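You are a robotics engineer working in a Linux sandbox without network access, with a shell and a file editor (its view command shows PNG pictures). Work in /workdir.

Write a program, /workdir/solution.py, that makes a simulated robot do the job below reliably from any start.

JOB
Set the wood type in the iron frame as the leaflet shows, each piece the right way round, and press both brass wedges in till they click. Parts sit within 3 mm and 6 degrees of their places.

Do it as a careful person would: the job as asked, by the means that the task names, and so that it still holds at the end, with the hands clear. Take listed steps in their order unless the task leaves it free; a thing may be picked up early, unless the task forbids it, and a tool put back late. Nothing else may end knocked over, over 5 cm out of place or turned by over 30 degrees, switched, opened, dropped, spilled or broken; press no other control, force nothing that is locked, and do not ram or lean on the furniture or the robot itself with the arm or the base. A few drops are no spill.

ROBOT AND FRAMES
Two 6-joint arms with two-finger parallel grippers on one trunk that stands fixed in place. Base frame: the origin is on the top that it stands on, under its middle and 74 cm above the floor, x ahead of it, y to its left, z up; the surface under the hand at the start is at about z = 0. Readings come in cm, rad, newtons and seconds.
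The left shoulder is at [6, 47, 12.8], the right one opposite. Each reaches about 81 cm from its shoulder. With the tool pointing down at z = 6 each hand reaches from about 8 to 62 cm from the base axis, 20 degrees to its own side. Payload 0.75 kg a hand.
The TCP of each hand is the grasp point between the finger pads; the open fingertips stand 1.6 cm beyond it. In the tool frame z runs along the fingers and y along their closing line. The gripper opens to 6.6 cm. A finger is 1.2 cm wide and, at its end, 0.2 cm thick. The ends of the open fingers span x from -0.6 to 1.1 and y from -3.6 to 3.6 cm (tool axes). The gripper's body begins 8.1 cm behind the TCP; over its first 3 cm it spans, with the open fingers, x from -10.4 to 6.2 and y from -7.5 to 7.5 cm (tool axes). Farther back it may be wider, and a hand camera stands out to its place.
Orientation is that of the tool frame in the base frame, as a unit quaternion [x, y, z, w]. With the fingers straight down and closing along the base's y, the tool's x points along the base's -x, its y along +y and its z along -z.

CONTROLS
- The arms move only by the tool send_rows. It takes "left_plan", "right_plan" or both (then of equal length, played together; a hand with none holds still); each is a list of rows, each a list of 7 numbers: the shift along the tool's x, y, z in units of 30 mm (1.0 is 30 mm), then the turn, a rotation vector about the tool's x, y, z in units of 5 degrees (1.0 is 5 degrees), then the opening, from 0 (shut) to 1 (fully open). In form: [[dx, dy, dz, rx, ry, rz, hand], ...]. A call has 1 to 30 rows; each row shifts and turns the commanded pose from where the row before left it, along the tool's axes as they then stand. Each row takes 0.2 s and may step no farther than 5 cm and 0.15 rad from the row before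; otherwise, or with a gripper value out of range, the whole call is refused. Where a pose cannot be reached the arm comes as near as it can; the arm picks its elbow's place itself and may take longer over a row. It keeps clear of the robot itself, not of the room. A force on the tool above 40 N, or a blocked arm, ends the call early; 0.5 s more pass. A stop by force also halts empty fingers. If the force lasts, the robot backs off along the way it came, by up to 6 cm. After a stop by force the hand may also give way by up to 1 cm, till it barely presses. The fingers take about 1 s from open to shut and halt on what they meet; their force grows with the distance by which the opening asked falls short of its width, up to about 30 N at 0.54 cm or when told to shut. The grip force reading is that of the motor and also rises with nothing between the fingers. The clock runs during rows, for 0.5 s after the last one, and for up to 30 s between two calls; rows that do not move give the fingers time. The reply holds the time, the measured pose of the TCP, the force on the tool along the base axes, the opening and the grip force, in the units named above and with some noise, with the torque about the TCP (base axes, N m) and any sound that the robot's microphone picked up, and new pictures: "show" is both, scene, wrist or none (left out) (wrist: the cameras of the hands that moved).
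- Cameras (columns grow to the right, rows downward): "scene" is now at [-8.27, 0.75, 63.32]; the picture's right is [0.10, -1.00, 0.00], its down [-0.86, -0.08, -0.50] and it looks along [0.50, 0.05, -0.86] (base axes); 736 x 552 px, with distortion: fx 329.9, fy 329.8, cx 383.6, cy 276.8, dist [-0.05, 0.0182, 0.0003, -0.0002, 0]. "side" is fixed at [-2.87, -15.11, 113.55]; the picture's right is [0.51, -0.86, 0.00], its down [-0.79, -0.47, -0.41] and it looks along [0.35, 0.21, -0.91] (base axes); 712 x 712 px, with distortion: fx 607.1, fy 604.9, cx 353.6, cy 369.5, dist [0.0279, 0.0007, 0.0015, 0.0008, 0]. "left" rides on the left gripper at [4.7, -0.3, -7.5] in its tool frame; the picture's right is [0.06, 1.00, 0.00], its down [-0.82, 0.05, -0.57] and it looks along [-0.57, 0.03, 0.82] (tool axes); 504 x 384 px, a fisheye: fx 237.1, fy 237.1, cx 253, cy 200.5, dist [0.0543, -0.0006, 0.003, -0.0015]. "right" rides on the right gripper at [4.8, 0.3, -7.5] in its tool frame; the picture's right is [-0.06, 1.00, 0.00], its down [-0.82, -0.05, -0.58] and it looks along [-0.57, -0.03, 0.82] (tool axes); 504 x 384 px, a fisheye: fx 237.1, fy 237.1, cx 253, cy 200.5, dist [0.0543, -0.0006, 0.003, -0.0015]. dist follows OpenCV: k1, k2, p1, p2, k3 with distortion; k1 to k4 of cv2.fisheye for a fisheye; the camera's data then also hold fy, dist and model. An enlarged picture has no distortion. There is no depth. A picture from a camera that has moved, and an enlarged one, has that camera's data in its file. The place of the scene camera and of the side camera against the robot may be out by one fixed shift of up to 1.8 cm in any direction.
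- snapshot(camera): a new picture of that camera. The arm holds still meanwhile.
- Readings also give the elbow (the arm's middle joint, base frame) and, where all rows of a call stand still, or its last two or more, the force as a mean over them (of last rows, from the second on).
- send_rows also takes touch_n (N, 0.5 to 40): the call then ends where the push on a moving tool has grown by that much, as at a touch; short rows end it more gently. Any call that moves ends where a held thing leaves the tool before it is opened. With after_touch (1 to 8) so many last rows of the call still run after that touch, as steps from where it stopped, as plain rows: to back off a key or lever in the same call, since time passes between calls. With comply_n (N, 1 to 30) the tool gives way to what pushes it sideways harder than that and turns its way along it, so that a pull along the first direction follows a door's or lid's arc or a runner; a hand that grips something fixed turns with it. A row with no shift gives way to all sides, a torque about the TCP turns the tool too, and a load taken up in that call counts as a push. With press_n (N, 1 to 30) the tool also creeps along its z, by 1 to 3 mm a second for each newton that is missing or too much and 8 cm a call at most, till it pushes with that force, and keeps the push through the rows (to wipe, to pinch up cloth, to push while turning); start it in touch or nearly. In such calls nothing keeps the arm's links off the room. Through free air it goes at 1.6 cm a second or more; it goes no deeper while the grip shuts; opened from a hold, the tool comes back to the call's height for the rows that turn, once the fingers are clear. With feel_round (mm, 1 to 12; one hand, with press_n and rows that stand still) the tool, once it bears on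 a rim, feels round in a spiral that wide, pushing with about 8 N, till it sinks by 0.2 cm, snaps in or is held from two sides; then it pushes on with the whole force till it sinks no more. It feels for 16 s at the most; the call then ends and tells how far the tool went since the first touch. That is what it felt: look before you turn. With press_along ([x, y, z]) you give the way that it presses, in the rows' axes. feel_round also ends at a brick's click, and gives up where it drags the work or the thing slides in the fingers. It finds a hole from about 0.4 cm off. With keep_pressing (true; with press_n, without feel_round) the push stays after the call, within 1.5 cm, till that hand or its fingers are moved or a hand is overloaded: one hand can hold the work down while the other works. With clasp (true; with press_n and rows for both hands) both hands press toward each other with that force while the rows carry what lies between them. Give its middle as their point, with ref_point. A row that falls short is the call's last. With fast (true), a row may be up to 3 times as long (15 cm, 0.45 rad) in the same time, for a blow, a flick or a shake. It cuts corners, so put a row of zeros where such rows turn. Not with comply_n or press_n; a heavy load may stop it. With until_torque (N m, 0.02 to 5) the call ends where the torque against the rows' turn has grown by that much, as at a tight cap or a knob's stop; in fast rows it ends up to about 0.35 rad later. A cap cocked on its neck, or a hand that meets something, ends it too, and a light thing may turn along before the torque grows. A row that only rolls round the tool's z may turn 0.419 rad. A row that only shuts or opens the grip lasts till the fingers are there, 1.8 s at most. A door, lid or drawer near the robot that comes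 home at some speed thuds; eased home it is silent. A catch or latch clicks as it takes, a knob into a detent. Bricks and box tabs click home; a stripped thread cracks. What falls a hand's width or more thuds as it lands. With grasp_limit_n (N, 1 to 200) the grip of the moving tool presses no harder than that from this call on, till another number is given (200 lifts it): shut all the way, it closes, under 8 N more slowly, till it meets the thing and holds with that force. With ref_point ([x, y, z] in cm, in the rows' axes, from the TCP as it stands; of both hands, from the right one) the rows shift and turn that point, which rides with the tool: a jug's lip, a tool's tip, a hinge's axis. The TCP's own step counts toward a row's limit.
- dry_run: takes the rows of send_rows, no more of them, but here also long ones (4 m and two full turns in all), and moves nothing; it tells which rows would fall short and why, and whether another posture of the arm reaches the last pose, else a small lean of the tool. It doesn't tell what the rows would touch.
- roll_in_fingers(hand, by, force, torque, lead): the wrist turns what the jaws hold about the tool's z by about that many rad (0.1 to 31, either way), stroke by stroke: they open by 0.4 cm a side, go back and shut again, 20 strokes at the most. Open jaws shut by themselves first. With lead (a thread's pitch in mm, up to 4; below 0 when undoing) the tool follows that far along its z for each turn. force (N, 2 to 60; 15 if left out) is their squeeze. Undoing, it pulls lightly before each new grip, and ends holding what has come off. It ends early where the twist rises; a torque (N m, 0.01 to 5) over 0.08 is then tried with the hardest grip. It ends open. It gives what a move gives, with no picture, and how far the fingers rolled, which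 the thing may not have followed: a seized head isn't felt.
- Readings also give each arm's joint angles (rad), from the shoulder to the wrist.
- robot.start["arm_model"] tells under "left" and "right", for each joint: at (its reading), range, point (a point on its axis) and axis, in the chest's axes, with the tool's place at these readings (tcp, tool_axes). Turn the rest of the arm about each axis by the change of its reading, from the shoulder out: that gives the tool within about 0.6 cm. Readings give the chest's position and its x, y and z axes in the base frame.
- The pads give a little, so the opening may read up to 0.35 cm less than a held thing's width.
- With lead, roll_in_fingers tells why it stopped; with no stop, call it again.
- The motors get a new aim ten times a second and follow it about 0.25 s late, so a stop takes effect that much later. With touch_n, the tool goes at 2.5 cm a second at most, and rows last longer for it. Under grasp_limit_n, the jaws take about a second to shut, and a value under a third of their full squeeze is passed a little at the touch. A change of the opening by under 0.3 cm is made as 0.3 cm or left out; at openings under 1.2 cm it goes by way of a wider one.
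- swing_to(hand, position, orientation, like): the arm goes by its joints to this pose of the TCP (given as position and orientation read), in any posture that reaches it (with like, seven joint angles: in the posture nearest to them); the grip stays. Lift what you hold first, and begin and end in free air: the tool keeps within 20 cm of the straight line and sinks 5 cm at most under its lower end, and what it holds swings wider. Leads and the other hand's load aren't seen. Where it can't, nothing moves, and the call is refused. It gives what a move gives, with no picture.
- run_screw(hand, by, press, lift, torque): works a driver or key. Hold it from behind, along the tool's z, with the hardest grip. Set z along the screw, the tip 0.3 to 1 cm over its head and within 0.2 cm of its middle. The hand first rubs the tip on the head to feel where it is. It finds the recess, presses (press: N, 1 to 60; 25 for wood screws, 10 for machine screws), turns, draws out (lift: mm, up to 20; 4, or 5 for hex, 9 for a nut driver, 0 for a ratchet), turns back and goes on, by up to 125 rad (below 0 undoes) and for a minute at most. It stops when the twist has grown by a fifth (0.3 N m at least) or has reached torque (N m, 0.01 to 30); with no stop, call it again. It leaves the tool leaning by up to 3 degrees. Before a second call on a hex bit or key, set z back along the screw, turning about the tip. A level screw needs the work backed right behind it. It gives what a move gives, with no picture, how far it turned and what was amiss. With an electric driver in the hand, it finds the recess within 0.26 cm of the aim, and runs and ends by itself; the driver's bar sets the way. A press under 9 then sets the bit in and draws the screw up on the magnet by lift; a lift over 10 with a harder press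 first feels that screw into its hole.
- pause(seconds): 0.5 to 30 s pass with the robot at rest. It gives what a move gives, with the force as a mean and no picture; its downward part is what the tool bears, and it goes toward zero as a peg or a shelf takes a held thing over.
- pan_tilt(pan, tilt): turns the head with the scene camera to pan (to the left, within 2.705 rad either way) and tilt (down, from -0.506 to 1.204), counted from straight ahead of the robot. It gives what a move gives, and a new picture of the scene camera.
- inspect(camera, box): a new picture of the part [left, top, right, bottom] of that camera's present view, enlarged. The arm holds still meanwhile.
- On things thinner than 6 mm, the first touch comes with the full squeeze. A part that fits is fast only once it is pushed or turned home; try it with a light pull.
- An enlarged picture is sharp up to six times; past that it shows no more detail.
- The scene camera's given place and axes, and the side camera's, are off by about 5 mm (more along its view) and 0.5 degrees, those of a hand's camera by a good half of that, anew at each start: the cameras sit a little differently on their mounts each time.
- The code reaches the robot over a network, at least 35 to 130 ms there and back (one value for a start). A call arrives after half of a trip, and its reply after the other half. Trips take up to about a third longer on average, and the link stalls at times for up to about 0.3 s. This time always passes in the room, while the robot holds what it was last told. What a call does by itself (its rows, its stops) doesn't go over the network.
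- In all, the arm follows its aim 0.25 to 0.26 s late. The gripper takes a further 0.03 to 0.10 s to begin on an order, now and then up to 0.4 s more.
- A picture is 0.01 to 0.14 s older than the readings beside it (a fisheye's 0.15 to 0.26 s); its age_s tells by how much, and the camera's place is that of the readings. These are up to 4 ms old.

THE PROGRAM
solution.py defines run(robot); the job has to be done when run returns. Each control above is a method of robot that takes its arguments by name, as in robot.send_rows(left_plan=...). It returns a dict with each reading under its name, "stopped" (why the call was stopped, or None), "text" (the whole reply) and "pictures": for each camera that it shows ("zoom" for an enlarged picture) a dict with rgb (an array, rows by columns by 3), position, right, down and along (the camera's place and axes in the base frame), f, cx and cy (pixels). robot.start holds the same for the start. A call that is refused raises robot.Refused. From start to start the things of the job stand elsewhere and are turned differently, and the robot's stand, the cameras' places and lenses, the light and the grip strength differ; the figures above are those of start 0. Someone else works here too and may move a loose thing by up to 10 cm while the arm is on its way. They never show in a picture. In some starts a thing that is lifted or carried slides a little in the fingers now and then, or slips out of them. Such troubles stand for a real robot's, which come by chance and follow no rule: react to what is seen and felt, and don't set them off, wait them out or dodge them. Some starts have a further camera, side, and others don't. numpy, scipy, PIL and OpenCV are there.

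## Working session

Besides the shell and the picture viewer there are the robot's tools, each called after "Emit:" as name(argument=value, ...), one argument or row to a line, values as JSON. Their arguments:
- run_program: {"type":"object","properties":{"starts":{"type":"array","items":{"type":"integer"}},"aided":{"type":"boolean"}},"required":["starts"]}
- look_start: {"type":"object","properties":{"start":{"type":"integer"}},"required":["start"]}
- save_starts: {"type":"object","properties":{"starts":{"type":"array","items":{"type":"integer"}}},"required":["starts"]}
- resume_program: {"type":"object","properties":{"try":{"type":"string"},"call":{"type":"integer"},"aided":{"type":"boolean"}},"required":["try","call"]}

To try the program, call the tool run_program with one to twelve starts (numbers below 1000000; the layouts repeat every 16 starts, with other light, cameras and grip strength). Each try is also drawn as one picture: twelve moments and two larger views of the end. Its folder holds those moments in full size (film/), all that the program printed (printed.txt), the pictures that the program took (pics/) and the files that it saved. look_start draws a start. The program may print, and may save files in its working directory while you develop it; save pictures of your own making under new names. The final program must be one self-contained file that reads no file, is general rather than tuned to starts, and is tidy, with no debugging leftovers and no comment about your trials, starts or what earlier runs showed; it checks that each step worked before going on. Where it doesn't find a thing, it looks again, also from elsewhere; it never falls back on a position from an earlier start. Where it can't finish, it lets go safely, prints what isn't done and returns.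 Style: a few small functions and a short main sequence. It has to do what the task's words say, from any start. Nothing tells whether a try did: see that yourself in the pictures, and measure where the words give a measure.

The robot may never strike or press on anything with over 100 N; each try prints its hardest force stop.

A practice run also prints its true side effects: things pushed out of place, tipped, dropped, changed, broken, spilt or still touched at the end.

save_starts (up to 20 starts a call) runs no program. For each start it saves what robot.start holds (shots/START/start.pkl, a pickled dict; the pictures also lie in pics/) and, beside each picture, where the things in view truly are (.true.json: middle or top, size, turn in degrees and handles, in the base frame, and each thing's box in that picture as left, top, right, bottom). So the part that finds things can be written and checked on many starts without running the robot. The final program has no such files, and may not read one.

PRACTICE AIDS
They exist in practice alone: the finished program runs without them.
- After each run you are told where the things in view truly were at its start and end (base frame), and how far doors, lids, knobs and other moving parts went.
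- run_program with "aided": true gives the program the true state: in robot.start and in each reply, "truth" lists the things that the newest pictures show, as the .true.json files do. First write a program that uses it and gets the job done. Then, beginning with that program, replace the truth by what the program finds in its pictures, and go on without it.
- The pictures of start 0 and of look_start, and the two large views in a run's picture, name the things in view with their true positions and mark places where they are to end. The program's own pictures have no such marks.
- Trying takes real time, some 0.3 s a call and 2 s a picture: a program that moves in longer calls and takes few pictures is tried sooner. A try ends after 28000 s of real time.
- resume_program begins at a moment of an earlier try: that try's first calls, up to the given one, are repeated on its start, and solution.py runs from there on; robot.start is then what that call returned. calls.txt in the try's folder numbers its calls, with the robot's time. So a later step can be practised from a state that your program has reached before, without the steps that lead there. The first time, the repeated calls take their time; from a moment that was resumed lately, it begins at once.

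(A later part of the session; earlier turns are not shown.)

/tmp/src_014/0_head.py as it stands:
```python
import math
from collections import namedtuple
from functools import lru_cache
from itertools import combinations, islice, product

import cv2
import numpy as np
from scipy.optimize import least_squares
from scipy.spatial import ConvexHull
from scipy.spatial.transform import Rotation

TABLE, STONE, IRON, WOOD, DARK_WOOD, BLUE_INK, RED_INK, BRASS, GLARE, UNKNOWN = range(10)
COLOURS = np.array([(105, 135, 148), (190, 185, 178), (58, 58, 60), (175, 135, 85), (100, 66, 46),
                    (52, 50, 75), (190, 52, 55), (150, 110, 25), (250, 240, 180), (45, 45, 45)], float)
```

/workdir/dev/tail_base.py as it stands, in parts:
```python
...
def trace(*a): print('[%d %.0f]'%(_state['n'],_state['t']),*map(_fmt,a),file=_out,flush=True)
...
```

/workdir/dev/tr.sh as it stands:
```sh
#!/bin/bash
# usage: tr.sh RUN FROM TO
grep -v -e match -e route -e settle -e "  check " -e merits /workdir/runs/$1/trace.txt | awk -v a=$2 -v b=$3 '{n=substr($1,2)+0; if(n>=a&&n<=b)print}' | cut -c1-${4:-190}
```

```bash
cd /workdir && cat > dev/ex.sh <<'E'
#!/bin/bash
# usage: ex.sh RUN [FROM TO]: moves, examinations, troubles
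grep -e examined -e TROUBLE -e DROP -e "TRUE" -e MOVE /workdir/runs/$1/trace.txt | awk -v a=${2:-0} -v b=${3:-9999} '{n=substr($1,2)+0; if(n>=a&&n<=b)print}' | awk '/examined|DROP/{p=1} /TRUE/{if(!p)next; p=0} {print}' | sed -e 's/true-believed/d/' -e 's/ \+/ /g' -e 's/-0\. /0 /g' -e 's/0\. /0 /g' -e 's/diamond //' -e 's/border //' -e 's/; the commanded.*//'| cut -c1-135
E
chmod +x dev/ex.sh; dev/ex.sh 033_start3 | head -34; dev/tr.sh 033_start3 60 100 150 | grep -v -e found -e frame| head -12
```

```text
[70 176] MOVE strip right [ 19. -28. 1.15] 0.87 2.85 0.00 0.00
[85 211] MOVE strip right final 0.14 2.85 0.00 0.00
[87 213] TROUBLE the strip is not where it was
[114 262] examined strip 3 0.78[0 0 -1. 1.15] 0.78[ 0 0 -1. 1.15] 0.72[ 0 0 1. 1.12] 0.72[0 0 1. 1.12] 0.72[ 0 0 1. 1.12]
[114 262] TRUE strip [20.3, -28.6, 1.2] -91.00 tilt 0 d [0.53 1.32 0.05]
[114 262] MOVE strip right [22. 0 16.] 4.18 2.85 19.00 48.04
[160 416] examined strip 3 0.75[0 1. 0 0.63] 0.74[0 1. 0 0.7] 0.69[0 1. 0 0.63] 0.46[ 0 0 -1. 1.16] 0.46[0 0 -1. 1.16]
[160 416] TRUE strip [15.0, 19.4, 0.6] 45.00 tilt 90 d [ 0.52 0.98 -0.04]
[160 416] MOVE strip left [22. 0 16.] 3.76 3.90 19.00 48.04
[209 600] examined strip 3 0.84[ 0 0 -1. 1.14] 0.84[ 0 0 -1. 1.14] 0.45[ 0 1. 0 0.62] 0.41[0 0 1. 1.15] 0.41[0 0 1. 1.39]
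[209 600] TRUE strip [30.3, -20.5, 1.2] 1.00 tilt 180 d [0.61 1.09 0.06]
[209 600] MOVE strip right [22. 0 16.] 4.11 2.85 19.00 48.04
[251 745] examined strip 3 0.75[0 1. 0 0.67] 0.74[0 1. 0 0.63] 0.51[0 0 -1. 1.15] 0.51[ 0 0 -1. 1.15] 0.47[0 1. 0 0.62]
[251 745] TRUE strip [15.0, 19.3, 0.6] 45.00 tilt 90 d [ 0.67 1.09 -0.07]
[251 745] MOVE strip left [22. 0 16.] 3.76 3.90 19.00 48.04
[297 924] examined strip 3 0.77[ 0 0 -1. 1.15] 0.77[0 0 -1. 1.15] 0.74[0 0 1. 1.12] 0.74[ 0 0 1. 1.12] 0.73[ 0 0 1. 1.15]
[297 924] TRUE strip [30.3, -20.6, 1.2] 0.00 tilt 0 d [0.65 1.21 0.06]
[297 924] MOVE strip right [22. 0 16.] 4.11 2.85 19.00 48.04
[344 1074] examined strip 3 0.74[0 1. 0 0.63] 0.74[0 1. 0 0.66] 0.69[0 1. 0 0.63] 0.46[0 0 -1. 1.15] 0.46[ 0 0 -1. 1.15]
[344 1074] TRUE strip [15.0, 19.3, 0.6] 45.00 tilt 90 d [ 0.45 1.07 -0.03]
[344 1074] MOVE strip left [22. 0 16.] 3.76 3.90 19.00 48.04
[397 1261] examined strip 3 0.84[0 0 -1. 1.14] 0.84[ 0 0 -1. 1.14] 0.44[0 1. 0 0.61] 0.41[0 0 1. 1.21] 0.40[0 0 1. 1.15]
[397 1261] TRUE strip [30.4, -20.5, 1.2] 0.00 tilt 180 d [0.55 1.16 0.07]
[397 1261] MOVE strip right [22. 0 16.] 4.11 2.85 19.00 48.04
[445 1416] examined strip 3 0.88[0 0.99 0.13 0.66] 0.75[0 1. 0 0.63] 0.50[0 0 -1. 1.15] 0.50[0 0 -1. 1.15] 0.47[0 1. 0 0.62]
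[445 1416] TRUE strip [15.0, 19.3, 0.6] 45.00 tilt 90 d [ 0.62 1.05 -0.04]
[445 1416] TROUBLE the strip has been moved too often
[480 1480] examined strip 3 0.74[0 1. 0 0.63] 0.74[0 1. 0 0.63] 0.51[ 0 0 -1. 1.15] 0.51[0 0 -1. 1.15] 0.48[0 1. 0 0.63]
[480 1480] TRUE strip [15.0, 19.3, 0.6] 45.00 tilt 90 d [ 0.66 1.11 -0.04]
[480 1480] TROUBLE the strip has been moved too often
[515 1545] examined strip 3 0.77[0 1. 0 0.63] 0.77[0 1. 0 0.63] 0.53[ 0 0 -1. 1.15] 0.53[0 0 -1. 1.15] 0.45[0 1. 0 0.62]
[515 1545] TRUE strip [15.0, 19.3, 0.6] 45.00 tilt 90 d [ 0.6 1.04 -0.03]
[515 1545] TROUBLE the strip has been moved too often
[550 1609] examined strip 3 0.75[0 1. 0 0.63] 0.75[0 1. 0 0.63] 0.52[ 0 0 -1. 1.15] 0.52[0 0 -1. 1.15] 0.44[0 1. 0 0.62]
[70 176] errors [ 1.26  0.21 -0.42 -1.43 -1.89 -0.53] [-1.52  0.73  0.1 ] [ 0.14  0.27 -0.61]
[70 176] MOVE diamond strip right [ 19.   -28.     1.15] 0.87 2.85 0.00 0.00
[73 184] piece diamond strip 0.89 468 0.80 [9.42 1.65 1.26] [-0.05  0.06  0.11]
[75 188] piece diamond strip 0.92 416 1.00 [9.4  1.63 1.29] [-0.02 -0.02  0.03]
[77 191] gripped diamond strip 1.09 1.25 [-0.    0.02 -0.08 -0.48 -0.2   0.39]
[80 200] held diamond strip 0.73 276 [ 0.05  0.02  0.11 -0.06 -0.56 -0.25]
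[85 211] MOVE diamond strip right final 0.14 2.85 0.00 0.00
[87 213] piece diamond strip 0.85 614 0.00 [ 19.09 -28.03   1.04] [ 0.04 -0.14 -0.11]
[87 213] TROUBLE the diamond strip is not where it was
[90 225] scene 0 0.87
[91 225] check 0.78 525
[92 227] scene 0.00 0.87
```

```bash
cd /workdir && ls && wc -l src/*.py
```

```text
dev
pics
runs
shots
solution.py
src
start0
   21 src/0_head.py
  125 src/a_geometry.py
  182 src/b_vision.py
  143 src/c_things.py
  212 src/d_arm.py
  197 src/e_finding.py
  225 src/f_bench.py
  234 src/g_planning.py
  600 src/h_actions.py
 1939 total
```

```bash
cd /workdir && cat src/0_head.py src/a_geometry.py src/b_vision.py
```

```text
"""Set the wood type in the iron frame as the leaflet shows, and press both brass wedges in till they click.

The head finds the frame and the pieces; each hand then learns its own errors from views of the frame. A piece is
looked at before it is taken, in the hand, and in its place. After any trouble the hands are emptied, everything is
looked for again, and the leaflet's steps are taken up where they stand. Lengths are in cm and angles in rad.
"""
import math
from collections import Counter, namedtuple
from functools import cached_property, lru_cache, partial
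from itertools import combinations, islice, product

import cv2
import numpy as np
from scipy.linalg import block_diag
from scipy.optimize import least_squares
from scipy.spatial import ConvexHull
from scipy.spatial.transform import Rotation

TABLE, STONE, IRON, WOOD, DARK_WOOD, BLUE_INK, RED_INK, BRASS, GLARE, UNKNOWN = range(10)
COLOURS = np.array([(105, 135, 148), (190, 185, 178), (58, 58, 60), (175, 135, 85), (100, 66, 46),
                    (52, 50, 75), (190, 52, 55), (150, 110, 25), (250, 240, 180), (45, 45, 45)], float)
# ---------------------------------------------------------------- poses and solids

def rot(axis, angle):
    c, s = math.cos(angle), math.sin(angle)
    if axis == 'x':
        return np.array([[1, 0, 0], [0, c, -s], [0, s, c]])
    if axis == 'y':
        return np.array([[c, 0, s], [0, 1, 0], [-s, 0, c]])
    return np.array([[c, -s, 0], [s, c, 0], [0, 0, 1]])


def pose(position=(0, 0, 0), turn=np.eye(3)):
    T = np.eye(4)
    T[:3, :3], T[:3, 3] = turn, position
    return T


def flat(x, y, z, yaw=0.0):
    return pose((x, y, z), rot('z', yaw))


def raised(T, height):
    return pose((0, 0, height)) @ T


def swivelled(T, yaw):
    return pose(T[:3, 3], rot('z', yaw) @ T[:3, :3])


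def inv(T):
    return pose(-T[:3, :3].T @ T[:3, 3], T[:3, :3].T)


def apply(T, points):
    return np.asarray(points, float) @ T[:3, :3].T + T[:3, 3]


def apply_all(poses, points):
    return np.einsum('kij,nj->kni', poses[:, :3, :3], points) + poses[:, None, :3, 3]


def twist(v):
    """The pose of a shift (cm) and a rotation vector (rad), or those of many."""
    T = np.tile(np.eye(4), (*v.shape[:-1], 1, 1))
    T[..., :3, 3], T[..., :3, :3] = v[..., :3], Rotation.from_rotvec(v[..., 3:]).as_matrix()
    return T


def untwist(T):
    return np.r_[T[:3, 3], Rotation.from_matrix(T[:3, :3]).as_rotvec()]


def yaw_of(T):
    return np.arctan2(T[1, 0], T[0, 0])


def wrap(angle, period=2 * np.pi):
    return (angle + period / 2) % period - period / 2


def unit(v):
    return v / np.maximum(np.linalg.norm(v, axis=-1, keepdims=True), 1e-9)


class Solid:
    """A convex solid of one material: its corners, face planes and edges."""

    def __init__(self, corners, material):
        self.corners, self.material = np.array(corners, float), material
        planes = np.unique(ConvexHull(self.corners).equations.round(6), axis=0)
        self.normals, self.offsets = planes[:, :3], planes[:, 3]
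        on = np.abs(self.corners @ self.normals.T + self.offsets) < 1e-4
        self.edges = [(self.corners[i], self.corners[j]) for i, j in combinations(range(len(on)), 2)
                      if (on[i] & on[j]).sum() >= 2]

    def hit(self, origin, rays):
        """How far each ray goes till it enters (inf if it misses), and through which face."""
        speed = rays @ self.normals.T
        t = -(self.normals @ origin + self.offsets) / np.where(np.abs(speed) < 1e-12, 1e-12, speed)
        entries = np.where(speed < 0, t, -np.inf)
        enter, leave = entries.max(1), np.where(speed >= 0, t, np.inf).min(1)
        return np.where((enter < leave) & (enter > 0), enter, np.inf), entries.argmax(1)


def prism(outline, z0, z1, material):
    return Solid([(x, y, z) for z in (z0, z1) for x, y in outline], material)


def oblong(x0, x1, y0, y1):
    return [(x0, y0), (x1, y0), (x1, y1), (x0, y1)]


def box(x0, x1, y0, y1, z0, z1, material):
    return prism(oblong(x0, x1, y0, y1), z0, z1, material)


class Shape:
    """A rigid thing made of convex solids, with points spread along their edges."""

    def __init__(self, solids, spacing=0.25):
        self.solids = solids
        self.corners = np.vstack([s.corners for s in solids])
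        points, tangents = [], []
        for a, b in (edge for s in solids for edge in s.edges):
            n = int(round(np.linalg.norm(b - a) / spacing))
            points += [a + (b - a) * (i + 0.5) / n for i in range(n)]
            tangents += [unit(b - a)] * n
        self.points, self.tangents = np.array(points), np.array(tangents)
        self.middle = (self.corners.min(0) + self.corners.max(0)) / 2
        self.radius = np.linalg.norm(self.corners - self.middle, axis=1).max()


def cast(bodies, rays):
    """For unit rays from the origin: depth, material and face normal of the first (shape, pose) hit."""
    depth, material, normal = np.full(len(rays), np.inf), np.full(len(rays), TABLE), np.zeros((len(rays), 3))
    for shape, T in bodies:
        middle = apply(T, shape.middle)
        near = np.flatnonzero(middle @ middle - (rays @ middle) ** 2 <= shape.radius ** 2)
        origin, local = inv(T)[:3, 3], rays[near] @ T[:3, :3]
        for solid in shape.solids if len(near) else ():
            t, face = solid.hit(origin, local)
            first = t < depth[near]
            k = near[first]
            depth[k], material[k], normal[k] = t[first], solid.material, solid.normals[face[first]] @ T[:3, :3].T
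    return depth, material, normal
# ---------------------------------------------------------------- pictures and edge fits

FISHEYE_RIM = 1.15


def tone(rgb):
    """Colours on a scale on which a colour cast or a shadow only adds a constant."""
    return np.log(np.asarray(rgb, np.float32) + 12)


class View:
    """A picture with its lens; `pose` is the camera's place as the robot reports it."""

    def __init__(self, picture):
        self.rgb = picture['rgb']
        self.tones = cv2.GaussianBlur(tone(self.rgb), (0, 0), 0.7)
        axes = np.column_stack([picture['right'], picture['down'], picture['along']])
        self.pose = pose(picture['position'], Rotation.from_matrix(axes).as_matrix())
        self.focal = np.array([picture['f'], picture.get('fy', picture['f'])])
        self.centre = np.array([picture['cx'], picture['cy']])
        self.fisheye = picture.get('model') == 'fisheye'
        self.dist = np.array(picture.get('dist', np.zeros(5)), float)
        self.size, self.fingers = np.array(self.rgb.shape[1::-1]), []

    def project(self, points):
        """Pixels of points given in the camera's axes."""
        xy, z, k = points[..., :2], points[..., 2:], self.dist
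        if self.fisheye:
            a = np.minimum(np.arctan2(np.linalg.norm(xy, axis=-1, keepdims=True), z), 1.7)
            xy = unit(xy) * a * np.polyval([k[3], k[2], k[1], k[0], 1], a * a)
        else:
            xy = xy / np.maximum(z, 1e-3)
            r2 = (xy * xy).sum(-1, keepdims=True)
            p = np.array([k[3], k[2]])
            xy = xy * (np.polyval([k[4], k[1], k[0], 1], np.minimum(r2, 4)) + 2 * (xy @ p)[..., None]) + r2 * p
        return xy * self.focal + self.centre

    def rays(self, pixels):
        """Unit rays, in the camera's axes, through pixels."""
        K = np.array([[self.focal[0], 0, self.centre[0]], [0, self.focal[1], self.centre[1]], [0, 0, 1]])
        undistort = cv2.fisheye.undistortPoints if self.fisheye else cv2.undistortPoints
        xy = undistort(np.array(pixels, float).reshape(-1, 1, 2), K, self.dist).reshape(-1, 2)
        return unit(np.c_[xy, np.ones(len(xy))])

    def shows(self, pixels, margin=3):
        inside = ((pixels > margin) & (pixels < self.size - 1 - margin)).all(-1)
        if self.fisheye:
            inside &= np.linalg.norm((pixels - self.centre) / self.focal, axis=-1) < FISHEYE_RIM
        return inside

    @cached_property
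    def clear(self):
        """A picture, a quarter of the view's size, of where the fingers leave the view free."""
        pixels = np.stack(np.meshgrid(*(np.arange(0, size, 4) for size in self.size)), -1)
        free = np.isinf(cast(self.fingers, self.rays(pixels))[0]).reshape(pixels.shape[:2])
        return (free & self.shows(pixels)).astype(np.float32)

    def box_round(self, points, smallest):
        """A part of the picture, of its own proportions, that holds points given in the camera's axes."""
        pixels = self.project(points)
        half = self.size * np.clip((np.ptp(pixels, axis=0) / self.size).max(), smallest, 1) / 2
        middle = np.clip((pixels.min(0) + pixels.max(0)) / 2, half, self.size - half)
        return [int(edge) for edge in np.r_[middle - half, middle + half]]

    def sample(self, pixels, image=None):
        """The tones at a 2-d array of pixels."""
        pixels = np.clip(pixels, -1e4, 1e4).astype(np.float32)
        return cv2.remap(self.tones if image is None else image, pixels[..., 0], pixels[..., 1],
                         cv2.INTER_LINEAR, borderMode=cv2.BORDER_REPLICATE)


class Edges:
    """The edge points of a shape at pose T (camera axes) that a view should show, with the colour step at each."""

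    def __init__(self, view, shape, T, others=(), gap=1.0, creases=False):
        bodies = [(shape, T), *others]
        points = apply(T, shape.points)
        pixels = view.project(points)
        along = view.project(points + 0.01 * shape.tangents @ T[:3, :3].T) - pixels
        keep = np.flatnonzero(view.shows(pixels) & (points[:, 2] > 0.5))
        distance = np.linalg.norm(points[keep], axis=1)
        keep = keep[cast(bodies, unit(points[keep]))[0] > distance - 0.02]
        rays = unit(points[keep])
        across = unit(np.cross(rays, shape.tangents[keep] @ T[:3, :3].T)) * gap / view.focal[0]
        normals = unit(along[keep] @ np.array([[0, 1], [-1, 0]]))
        normals *= np.sign(((view.project(rays + across) - pixels[keep]) * normals).sum(1))[:, None]
        (depth0, before, face0), (depth1, after, face1) = (cast(bodies, unit(rays + k * across)) for k in (-1, 1))
        crease = (before == after) & ((face0 * face1).sum(1) < 0.97) & (before != TABLE) & creases
        good = ((before != after) | crease) & (before != UNKNOWN) & (after != UNKNOWN)
        step = tone(COLOURS)[after] - tone(COLOURS)[before]
        first, second = np.minimum(before, after), np.maximum(before, after)
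        hue_only = (first == STONE) & np.isin(second, (WOOD, DARK_WOOD))  # in a shadow, stone is darker than wood
        step = np.where(crease[:, None], 1.0, step - np.where(hue_only, 1, 0.5)[:, None] * step.mean(1, keepdims=True))
        self.view, self.points, self.pixels = view, shape.points[keep[good]], pixels[keep[good]]
        self.normals, self.steps, self.creases = normals[good], unit(step[good]), crease[good]
        self.outward = (np.where(depth0 < depth1, 1.0, -1.0) * ~crease)[good]
        self.either_way = np.where(crease, 1.0, 0.5 * ((first == TABLE) & (second == BRASS)))[good, None]

    def slopes(self, reach):
        """The slope of the expected colour step at each whole pixel along each point's normal.

        At a crease, and at brass, which may be black or glaring, a step in brightness counts either way."""
        line = self.pixels[:, None] + np.arange(-reach - 1, reach + 2)[:, None] * self.normals[:, None]
        side = (self.normals @ np.array([[0, 1], [-1, 0]]))[:, None]
        tones = sum(self.view.sample(line + k * side) for k in (-1.2, 0, 1.2)) / 3
        change = (tones[:, 2:] - tones[:, :-2]) / 2
        slope, brightness = np.einsum('nkc,nc->nk', change, self.steps), np.abs(change.sum(-1)) / math.sqrt(3)
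        return np.where(self.either_way > 0, np.maximum(slope, self.either_way * brightness), slope)

    def find(self, reach):
        """The offset of the likeliest edge within reach of each point, and how much to trust it."""
        slope = self.slopes(reach + 4)
        soft = np.maximum(slope[:, :-6] + slope[:, 6:], 0) / 2  # a shadow's edge slopes as much beside its middle
        slope = slope[:, 3:-3]
        left, mid, right = slope[:, :-2], slope[:, 1:-1], slope[:, 2:]
        offsets = np.arange(-reach, reach + 1)
        merit = np.where((mid >= left) & (mid > right), mid - soft[:, 1:-1], 0) / (1 + (offsets / reach) ** 2)
        n, k = np.arange(len(merit)), merit.argmax(1)
        bend = np.minimum(left[n, k] - 2 * mid[n, k] + right[n, k], -1e-9)
        fraction = np.clip(0.5 * (left[n, k] - right[n, k]) / bend, -0.5, 0.5)
        return offsets[k] + fraction, np.clip((merit[n, k] - 0.012) / 0.04, 0, 1)

    def scores(self, poses, blur):
        """For each pose of the shape, how well the blurred picture slopes across its edges where nothing hides them."""
        if not len(self.points):
            return np.zeros(len(poses))
        image = cv2.GaussianBlur(self.view.tones, (0, 0), blur)
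        pick = slice(None, None, 1 + len(self.points) // 200)
        pixels = self.view.project(apply_all(poses, self.points[pick]))
        half = self.normals[pick] * blur
        step = self.view.sample(pixels + half, image) - self.view.sample(pixels - half, image)
        step = np.clip(np.einsum('knc,nc->kn', step, self.steps[pick]), -0.1, 0.35)
        return (step * self.view.sample(pixels / 4, self.view.clear)).mean(1)


class Fit:
    """A shape's pose in the camera's axes, refined from T on its edges.

    `spread` is how far the pose may be off T (cm and rad, in the shape's axes as `axes` turns them); `share` is the
    part of the edge points that were found where the pose puts them, `ends` the same for the shape's two ends
    along x, and `merit` counts the creases as well.
    Shadows and glare make a thing look a little larger or smaller, so that is a seventh unknown."""

    def __init__(self, view, shape, T, spread, others=(), reaches=(10, 6, 4, 2, 2), axes=np.eye(3)):
        scaled = block_diag(axes, axes, 1) / np.r_[spread, 0.7][:, None]
        prior, start = scaled.T @ scaled, T
        self.share, self.count, self.ends, self.merit, self.information = 0.0, 0, 0.0, 0.0, np.zeros((6, 6))
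        for reach in reaches:
            edges = Edges(view, shape, T, others, creases=reach <= 4)
            if len(edges.points) < 12:
                self.share, self.count, self.merit = 0.0, 0, 0.0
                break
            offsets, trust = edges.find(reach)
            trust = trust * np.where(edges.creases, 0.4, 1.0)
            J = np.column_stack([((view.project(apply(T @ twist(d), edges.points)) - edges.pixels)
                                  * edges.normals).sum(1) for d in np.eye(6) * 1e-4]) / 1e-4
            J, so_far, step = np.c_[J, edges.outward], np.r_[untwist(inv(start) @ T), 0], np.zeros(7)
            for scale in np.geomspace(reach, max(0.7, reach / 5), 8):
                weights = trust / (1 + ((J @ step - offsets) / scale) ** 2) ** 2
                weights *= 100 / max(100, weights.sum())
                information = J.T @ (J * weights[:, None])
                step = np.linalg.solve(information + prior, J.T @ (weights * offsets) - prior @ so_far)
            T, self.information = T @ twist(step[:6]), information[:6, :6]
            found = (np.abs(J @ step - offsets) < 1.0) & (trust > 0.2)
            self.count = int(found[~edges.creases].sum())
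            self.share, self.merit = self.count / max(1, (~edges.creases).sum()), found.sum() / (len(found) + 30)
            at_ends = (np.abs(edges.points[:, 0]) > shape.corners[:, 0].max() - 0.01) & ~edges.creases
            self.ends = found[at_ends].mean() if at_ends.sum() > 4 else 1.0
        self.pose = T


def search(view, shape, T, angle, spread, others=(), tries=4):
    """Fit a shape when the camera may point up to `angle` (rad) off, by drawing poses ever closer round the best."""
    edges, random, fits = Edges(view, shape, T, others), np.random.default_rng(0), []
    while len(fits) < tries and not (fits and fits[-1].share > 0.85):
        mean, scatter = np.zeros(6), np.diag([8 * angle] * 3 + [angle / 2] * 3) ** 2
        for blur in np.geomspace(max(2.0, angle * view.focal[0] / (4 + 2 * len(fits))), 1.5, 7):
            steps = random.multivariate_normal(mean, scatter, 700)
            best = steps[np.argsort(-edges.scores(twist(steps) @ T, blur))[:35]]
            mean, scatter = best.mean(0), 1.4 * np.cov(best.T)
        fits.append(Fit(view, shape, twist(best[0]) @ T, spread, others, reaches=(10, 6, 4, 2, 2)))
    return max(fits, key=lambda fit: fit.share * min(fit.count, 100))
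```

```bash
cd /workdir && cat src/c_things.py src/d_arm.py
```

```text
# ---------------------------------------------------------------- the frame, the pieces and the hand

# Frame axes: x to the right, y away from the robot, z up from the stone; the origin is the opening's middle.
HALF_X, HALF_Y, WALL, STONE_TOP, NOTCH = 10.77, 5.265, 1.4, 2.0, 1.03
NEAR_NOTCH, RIGHT_NOTCH = (-2.58, 2.58), (-1.95, 1.56)
BODY, TYPE_HEIGHT = 2.04, 2.3


def frame_shape():
    left, right, near, far = -HALF_X - 1.56, HALF_X + 2.2, -HALF_Y - 2.2, HALF_Y + 1.58
    notched_x, notched_y = HALF_X + NOTCH, -HALF_Y - NOTCH
    iron = [(left, right, HALF_Y, far), (left, -HALF_X, notched_y, HALF_Y), (left, right, near, notched_y),
            (notched_x, right, notched_y, HALF_Y), (-HALF_X, NEAR_NOTCH[0], notched_y, -HALF_Y),
            (NEAR_NOTCH[1], HALF_X, notched_y, -HALF_Y), (HALF_X, notched_x, notched_y, RIGHT_NOTCH[0]),
            (HALF_X, notched_x, RIGHT_NOTCH[1], HALF_Y)]
    stone = box(left - 2.39, right + 1.72, near - 1.78, far + 1.78, -STONE_TOP, 0, STONE)
    return Shape([stone] + [box(*bar, 0, WALL, IRON) for bar in iron], 0.37)


def glyph_outlines():
    """The faces of the type as convex outlines, seen from above with their heads towards +y."""
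    def mirrored(outline, sx, sy):
        return [(sx * x, sy * y) for x, y in outline]

    def polar(radius, degrees):
        return radius * np.sin(np.radians(degrees)), radius * np.cos(np.radians(degrees))

    outer = [(-1, .73), (-.8, 1.42), (-.47, 1.73), (0, 1.85), (.47, 1.73), (.82, 1.4), (1, .8), (.82, .22),
             (.57, -.06), (.13, -.27)]
    inner = [(-.5, .57), (-.33, 1.07), (-.19, 1.2), (0, 1.25), (.2, 1.19), (.35, 1.02), (.41, .78), (.3, .5),
             (.17, .41), (-.13, .27)]
    bow = [outer[i:i + 2] + inner[i:i + 2] for i in range(9)]
    leg = [(-.33, 1.85), (.27, 1.85), (-.82, -1.85), (-1.35, -1.85), (-1.35, -1.55)]
    lobe = [(0, .4), (.1, .57), (.32, .7), (.6, .7), (.85, .55), (.95, .25), (.8, -.1), (0, -.93)]
    return {
        'star': [[(0, 0), polar(.53, a - 36), polar(1.16, a), polar(.53, a + 36)] for a in range(0, 360, 72)],
        'S': bow + [mirrored(part, -1, -1) for part in bow],
        'K': [oblong(.66, 1.25, -1.85, 1.85), [(-1.26, 1.85), (-.6, 1.85), (.66, .37), (.66, -.57), (-1.26, 1.75)],
              [(-.1, .33), (.32, -.19), (-.66, -1.85), (-1.26, -1.85), (-1.26, -1.72)]],
        'N': [oblong(-1.2, -.6, -1.85, 1.85), oblong(.6, 1.2, -1.85, 1.85),
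              [(.6, 1.67), (.6, .48), (-.6, -1.67), (-.6, -.48)]],
        'A': [leg, mirrored(leg, -1, 1), oblong(-.7, .7, -1.17, -.58)],
        'H': [oblong(-1.15, -.56, -1.85, 1.85), oblong(.56, 1.15, -1.85, 1.85), oblong(-.6, .6, -.3, .3)],
        'T': [oblong(-1.05, 1.05, 1.26, 1.85), oblong(-.3, .3, -1.85, 1.3)],
        'heart': [lobe, mirrored(lobe, -1, 1)],
        'diamonds': [[(x - .76, 0), (x, .5), (x + .76, 0), (x, -.5)] for x in np.arange(-6, 7) * 1.605]}


class Piece:
    """A loose part, with axes that start at its middle.

    `goal` is its place in the frame, `seat` where the hand lets go of it there, and `pose` where it now is.
    It is `suspect` once something has gone wrong with it."""

    def __init__(self, name, kind, solids, x, y, yaw=0.0, symmetric=True, short_by=(0, 0, 0)):
        self.name, self.kind, self.symmetric = name, kind, symmetric
        corners = np.vstack([solid.corners for solid in solids])
        self.size = np.ptp(corners, axis=0)
        self.shape = Shape([Solid(s.corners - (0, 0, self.size[2] / 2), s.material) for s in solids], 0.131)
        self.in_hand = self.shape
        if kind == 'wedge':  # its sides mirror what is round them, and only its top can be trusted
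            x1, y1, z1 = self.size / 2
            self.in_hand = Shape([box(-x1, x1, -y1, y1, z1 - 0.01, z1, BRASS)], 0.131)
        self.long = self.size[0] > 10
        self.cover = Shape([Solid(list(product(*zip(-self.size / 2 - 0.1, self.size / 2 + 0.1))), UNKNOWN)], 1)
        self.hull = np.array(list(product(*(np.linspace(-a / 2, a / 2, 2 + int(a / 1.5)) for a in self.size))))
        self.goal = flat(x, y, self.size[2] / 2, yaw)
        self.seat = pose(short_by) @ self.goal
        self.pose, self.moves, self.failed, self.suspect = None, 0, [], False

    def shows_in(self, fit, needed):
        """Whether a fit is good enough; less will do for shiny brass, and once the piece had to be found again."""
        return fit.share > needed * 0.85 ** min(3, len(self.failed) + (self.kind == 'wedge'))


def type_solids(width, length, outlines, ink):
    body = box(-width / 2, width / 2, -length / 2, length / 2, 0, BODY, WOOD)
    return [body] + [prism(outline, BODY, TYPE_HEIGHT, ink) for outline in outlines]


def wedge_solids(length):
    section = [(side * y, z) for side in (-1, 1) for y, z in ((0.4, 0), (0.9, 0.92), (0.9, 2.2))]
    return [Solid([(x, y, z) for x in (-length / 2, length / 2) for y, z in section], BRASS)]


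def leaflet_pieces():
    """All pieces, in the order and at the places that the leaflet gives."""
    glyphs, stick = glyph_outlines(), [box(-10.7, 10.7, -1.05, 1.05, 0, 1.4, DARK_WOOD)]
    pieces = [Piece('diamond strip', 'strip', type_solids(21.4, 1.25, glyphs['diamonds'], RED_INK), 0, 4.62),
              Piece('far stick', 'stick', stick, 0, 2.95, short_by=(0, -1.7, 0)),
              Piece('near stick', 'stick', stick, 0, -3.35, short_by=(0, -0.85, 0))]
    x = 0.02 - HALF_X
    for name, width in dict(star=2.5, S=2.3, K=2.8, N=2.72, A=3.02, H=2.62, T=2.4, heart=2.22).items():
        solids = type_solids(width, 4.2, glyphs[name], BLUE_INK if len(name) == 1 else RED_INK)
        pieces.append(Piece(name + ' block', 'block', solids, x + width / 2, -0.2,
                            symmetric=name in ('S', 'N', 'H'), short_by=(0, -0.42, 0.25)))
        x += width
    return pieces + [Piece('long wedge', 'wedge', wedge_solids(5.0), 0, -5.35, short_by=(0, 0, 0.6)),
                     Piece('short wedge', 'wedge', wedge_solids(3.4), 10.87, -0.2, np.pi / 2, short_by=(0, 0, 0.6))]


# The hand's axes are the tool's, moved to the middle between the fingertips.
TIP = pose((0.5, 0, 1.6))
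FULL_WIDTH = 6.6
FINGERTIP = [(-0.5, 0.5, 0, 0.16, 0), (-1.625, 1.07, 0.3, 1.52, -3)]
FINGER_COVER = [[(-0.62, 0.62, -0.1, 0.3, 0.05), (-3.6, 2.1, 0.65, 4.0, -8)],
                [(-1, 2.2, 0.85, 4.4, -5), (-3.6, 2.6, 0.65, 9, -8.5)]]
HAND_BOXES = [(-4.3, 3.3, -7.5, 7.5, -14.6, -9.7), (-11.2, -4.3, -3, 3, -16.5, -9.7),
              (3.3, 5.8, -1.4, 1.4, -11, -8.3), (-4, 3, -3.5, 3.5, -24.5, -14.6)]


def finger_pair(sections, width, material):
    """Two solids through sections (x from, x to, out from, out to, z), where `out` counts from the pad."""
    return [Solid([(x, side * (width / 2 + y), z) for x0, x1, y0, y1, z in sections for x, y in oblong(x0, x1, y0, y1)],
                  material) for side in (-1, 1)]


def fingertips(width):
    shape = Shape(finger_pair(FINGERTIP, width, IRON), 0.073)
    shown = shape.points[:, 2] > -2.7
    shape.points, shape.tangents = shape.points[shown], shape.tangents[shown]
    return shape


@lru_cache(maxsize=None)
def finger_cover(width):
    """All that the fingers may hide from the hand's camera."""
    return Shape([solid for sections in FINGER_COVER for solid in finger_pair(sections, width, UNKNOWN)], 5)


@lru_cache(maxsize=None)
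def hand_points(width):
    """Points on the fingers and, second, on the rest of the hand, for checking clearances."""
    low, high = np.array(FINGERTIP)
    sections = [low + (high - low) * t for t in (0, 0.15, 0.3, 0.5, 0.75, 1, 1.5, 2, 2.6)]
    fingers = [(x, side * (width / 2 + y), z) for x0, x1, y0, y1, z in sections
               for x in np.linspace(x0, x1, 3) for y in (y0, y1) for side in (-1, 1)]
    body = [point for x0, x1, y0, y1, z0, z1 in HAND_BOXES
            for point in product(*(np.linspace(a, b, 2 + int((b - a) / 4)) for a, b in ((x0, x1), (y0, y1), (z0, z1))))]
    return np.array(fingers), np.array(body)


FRAME = frame_shape()
# ---------------------------------------------------------------- one arm

UPPER_ARM, FOREARM, HAND, BEND = math.hypot(5.955, 30), 30.0, 19.97, math.atan2(5.955, 30)
LOWEST = np.array([-2.0, -1.7, 0.45, -2.0, 0.3, -2.95])
HIGHEST = np.array([2.0, 1.15, 2.9, 2.0, 2.12, 2.95])
SLACK = np.array([4.5, 1.5, 2.5, 2.5, 2.5, 4]) / 1000  # a joint sticks, and is left alone, within this of its aim
ERROR_SPREAD = np.r_[[0.05] * 6, [1.0] * 3, [0.015] * 3, [0.1] * 3, [0.004] * 3]
DOWN = np.diag([-1.0, 1, -1])


class Trouble(Exception):
    """A step did not work out; it may be tried again."""


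class Arm:
    """An arm with soft joints. Poses are those of the hand's axes, as they truly stand in the room.

    `errors` holds the joints' offsets, the base's shift and the hand's, as learnt from views of the frame."""

    def __init__(self, robot, side):
        self.robot, self.side = robot, side
        self.shoulder = np.array([6, 47 if side == 'left' else -47, 12.8])
        self.sightings, self.calibrated, self.bias, self.click = [], False, np.zeros((6, 2)), False
        self.set_errors(np.zeros(18))
        self.take(robot.start)
        self.given_mount = inv(self.read_pose) @ View(robot.start['pictures'][side]).pose
        self.mount = inv(TIP) @ self.given_mount
        self.opening, self.parked = FULL_WIDTH, False
        self.held, self.hold, self.first_hold = None, None, None
        self.command, self.aim, self.way, self.driven = None, self.joints, np.ones(6), np.zeros(6, bool)
        self.expected = self.joints

    def take(self, reply):
        turn = Rotation.from_quat(reply[self.side + '_orientation']).as_matrix()
        self.read_pose = pose(reply[self.side + '_position'], turn)
        self.joints = self.solve(self.read_pose)
        self.width, self.force = reply[self.side + '_width'], np.array(reply[self.side + '_force'])
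        self.click |= any(sound in (reply.get('heard') or '') for sound in ('snap', 'click'))
        return reply

    def tool(self, q):
        """The TCP's pose as the motors would read it."""
        waist = rot('z', q[0])
        forearm = waist @ rot('y', q[1] + q[2])
        turn = forearm @ rot('z', q[3]) @ rot('y', q[4]) @ rot('z', q[5])
        return pose(self.elbow(q) + FOREARM * forearm[:, 2] + HAND * turn[:, 2], turn)

    def elbow(self, q):
        out, up = math.sin(q[1] + BEND), math.cos(q[1] + BEND)
        return self.shoulder + UPPER_ARM * np.array([out * math.cos(q[0]), out * math.sin(q[0]), up])

    def solve(self, T):
        """The joints, elbow up, that `tool` turns into T; stretched out where T is too far."""
        x, y, z = T[:3, 3] - HAND * T[:3, 2] - self.shoulder
        cosine = (x * x + y * y + z * z - UPPER_ARM ** 2 - FOREARM ** 2) / (2 * UPPER_ARM * FOREARM)
        bend = math.acos(min(1, max(-1, cosine)))
        lift = math.atan2(math.hypot(x, y), z) - math.atan2(FOREARM * math.sin(bend), UPPER_ARM + FOREARM * cosine)
        M = (rot('z', math.atan2(y, x)) @ rot('y', lift + bend)).T @ T[:3, :3]
        return np.array([math.atan2(y, x), lift - BEND, bend + BEND, math.atan2(M[1, 2], M[0, 2]),
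                         math.acos(min(1, max(-1, M[2, 2]))), math.atan2(M[2, 1], -M[2, 0])])

    def set_errors(self, errors):
        self.errors, self.base, self.tip = errors, twist(errors[6:12]), TIP @ twist(errors[12:])

    def hand(self, q):
        return self.base @ self.tool(q + self.errors[:6]) @ self.tip

    def joints_for(self, T):
        return self.solve(inv(self.base) @ T @ inv(self.tip)) - self.errors[:6]

    def reaches(self, q):
        return bool(((q > LOWEST) & (q < HIGHEST)).all())

    @property
    def pose(self):
        return self.hand(self.joints)

    def line(self, start, end, step):
        """Joints along a straight, eased move, at most `step` cm apart."""
        A, B = self.tool(start), self.tool(end)
        turned = np.abs(end - start)
        length = max(np.linalg.norm(B[:3, 3] - A[:3, 3]) / step, (turned[0] + turned[3:].sum()) / min(0.09, step / 15))
        path = []
        for t in (1 - np.cos(np.linspace(0, np.pi, 2 + int(1.6 * length))[1:])) / 2:
            T = A + (B - A) * t
            T[:3, 2] = unit(T[:3, 2])
            path.append(np.r_[self.solve(T)[:5], start[5] + (end[5] - start[5]) * t])
        return path

    def lag(self, q):
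        """How far each joint rests from its command after moving the way it last did."""
        forearm = math.sin(q[1] + q[2])
        load = (UPPER_ARM * math.sin(q[1] + BEND) + 18 * forearm) / 40
        sag = np.array([0, 2 + 17 * load, 10 * forearm, 0, 0, 0])
        friction = np.array([2.8, 3.5 + 12 * abs(load), 2 + 7.5 * abs(forearm), 3.7, 3.7, 3.7])
        return (sag - self.way * friction) / 1000 + self.bias[range(6), (self.way > 0).astype(int)]

    def steer(self, path, wrist_only):
        """Commands that make the joints follow a path; the wrist makes up for large joints that stay stuck."""
        stuck = ((np.abs(np.array(path) - self.joints).max(0) < SLACK) | wrist_only) & (np.arange(6) < 3)
        commands, command, at = [], self.command, self.joints
        self.driven = np.zeros(6, bool)
        for q in path:
            wanted, q = self.hand(q)[:2, 3], np.where(stuck, self.joints, q)
            got = self.hand(q)[:2, 3]
            J = np.column_stack([self.hand(q + d)[:2, 3] - got for d in 1e-4 * np.eye(6)[3:5]]) / 1e-4
            q[3:5] += np.linalg.solve(J.T @ J + 10 * np.eye(2), J.T @ (wanted - got))
            moves = (np.abs(q - at) > SLACK) | (self.driven & ((q - at) * self.way > 0))
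            self.way, at = np.where(moves, np.sign(q - at), self.way), np.where(moves, q, at)
            self.driven |= moves
            command = np.where(self.driven, at - self.lag(at), command)
            commands.append(command)
        self.expected = at
        return commands

    def rows(self, start, end):
        """The row that takes the command from some joints to others, or several if one would be too long."""
        step = untwist(inv(self.tool(start)) @ self.tool(end))
        if np.linalg.norm(step[:3]) > 4.8 or np.linalg.norm(step[3:]) > 0.145:
            return self.rows(start, (start + end) / 2) + self.rows((start + end) / 2, end)
        return [[*step[:3] / 3, *step[3:] / np.radians(5), self.opening / FULL_WIDTH]]

    def follow(self, path, wrist_only=False, **options):
        """Send the rows for a path of joints, and return the last reply."""
        if self.command is None:
            self.anchor()
        commands = [self.command] + self.steer(path, wrist_only)
        rows = [row for start, end in zip(commands, commands[1:]) for row in self.rows(start, end)]
        self.command, self.aim, self.parked = commands[-1], path[-1], False
        for first in range(0, len(rows), 30):
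            reply = self.send(rows[first:first + 30], **options)
        return reply

    def send(self, rows, **options):
        try:
            reply = self.take(self.robot.send_rows(**{self.side + '_plan': rows}, show='none', **options))
        except self.robot.Refused as refusal:
            reply = {'stopped': refusal}
        if reply['stopped'] or 'out of reach' in reply['text']:
            self.start_afresh()
            raise Trouble(f"the {self.side} arm was stopped: {reply['stopped'] or 'out of reach'}")
        return reply

    def start_afresh(self):
        """Go on from where the arm is, not from where it was sent."""
        self.command, self.aim = None, self.joints

    def anchor(self):
        """Rows count from the commanded pose, so give the arm a command that is known."""
        self.command = self.joints - self.lag(self.joints)
        T = self.tool(self.command)
        self.take(self.robot.swing_to(hand=self.side, position=list(T[:3, 3]),
                                      orientation=list(Rotation.from_matrix(T[:3, :3]).as_quat())))

    def glide(self, *poses, step=0.6, **options):
        """Go straight through poses, whatever is touched on the way."""
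        path = [self.aim]
        for q in map(self.joints_for, poses):
            q[5] = path[-1][5] + wrap(q[5] - path[-1][5])
            path += self.line(path[-1], q, step)
        return self.follow(path[1:], **options)

    def settle(self):
        """In free air, correct till the hand is where it was sent; small misses are left to the wrist."""
        for _ in range(4):
            missed = np.where(self.driven, self.joints - self.expected, 0)
            side = range(6), (self.way > 0).astype(int)
            self.bias[side] = np.clip(self.bias[side] + 0.5 * missed, -0.008, 0.008)
            self.driven[:] = False
            trace('settle', self.side, self.miss(), missed * 1000)  #D
            aside, high = np.linalg.norm(self.miss()[:2]), abs(self.miss()[2])
            if aside < 0.1 and high < 0.22:
                break
            self.follow([self.aim] * 2, wrist_only=aside < 0.3 and high < 0.22)

    def miss(self):
        """How far the fingertips are from where they were sent."""
        return self.pose[:3, 3] - self.hand(self.aim)[:3, 3]

    def set_fingers(self, opening):
        self.opening = float(np.clip(opening, 0, FULL_WIDTH))
        return self.send([[0] * 6 + [self.opening / FULL_WIDTH]] * 3)

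    def look(self, box=None):
        """A view from the hand; it also holds the joints from which it was taken, and what the fingers may hide."""
        reply = self.robot.inspect(camera=self.side, box=box) if box else self.robot.snapshot(camera=self.side)
        view = View(reply['pictures']['zoom' if box else self.side])
        view.joints = self.solve(view.pose @ inv(self.given_mount))
        view.fingers = [(finger_cover(round(self.width, 1)), inv(self.mount))]
        return view

    def camera(self, view):
        return self.hand(view.joints) @ self.mount

    def note(self, joints, fit):
        """Keep a sighting of the frame: the joints, the hand's pose in the frame's axes, and how far to trust it."""
        seen = inv(fit.pose) @ inv(self.mount)
        lever = np.kron(np.eye(2), seen[:3, :3])
        lever[:3, 3:] = np.cross(seen[:3, 3], seen[:3, :3].T).T
        spread = np.linalg.inv(0.3 * fit.information + 1e-3 * np.eye(6))
        spread += lever @ np.diag([0.05] * 3 + [0.003] * 3) ** 2 @ lever.T
        self.sightings.append((joints, seen, np.linalg.inv(np.linalg.cholesky(spread))))

    def learn(self, frame):
        """Fit `errors` to all sightings of the frame."""
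        def misfit(errors):
            self.set_errors(errors)
            return np.concatenate([weights @ untwist(seen @ inv(self.hand(q)) @ frame)
                                   for q, seen, weights in self.sightings] + [errors / ERROR_SPREAD])

        best = least_squares(misfit, self.errors, loss='soft_l1', f_scale=2, x_scale=ERROR_SPREAD, max_nfev=8)
        self.set_errors(best.x)
```

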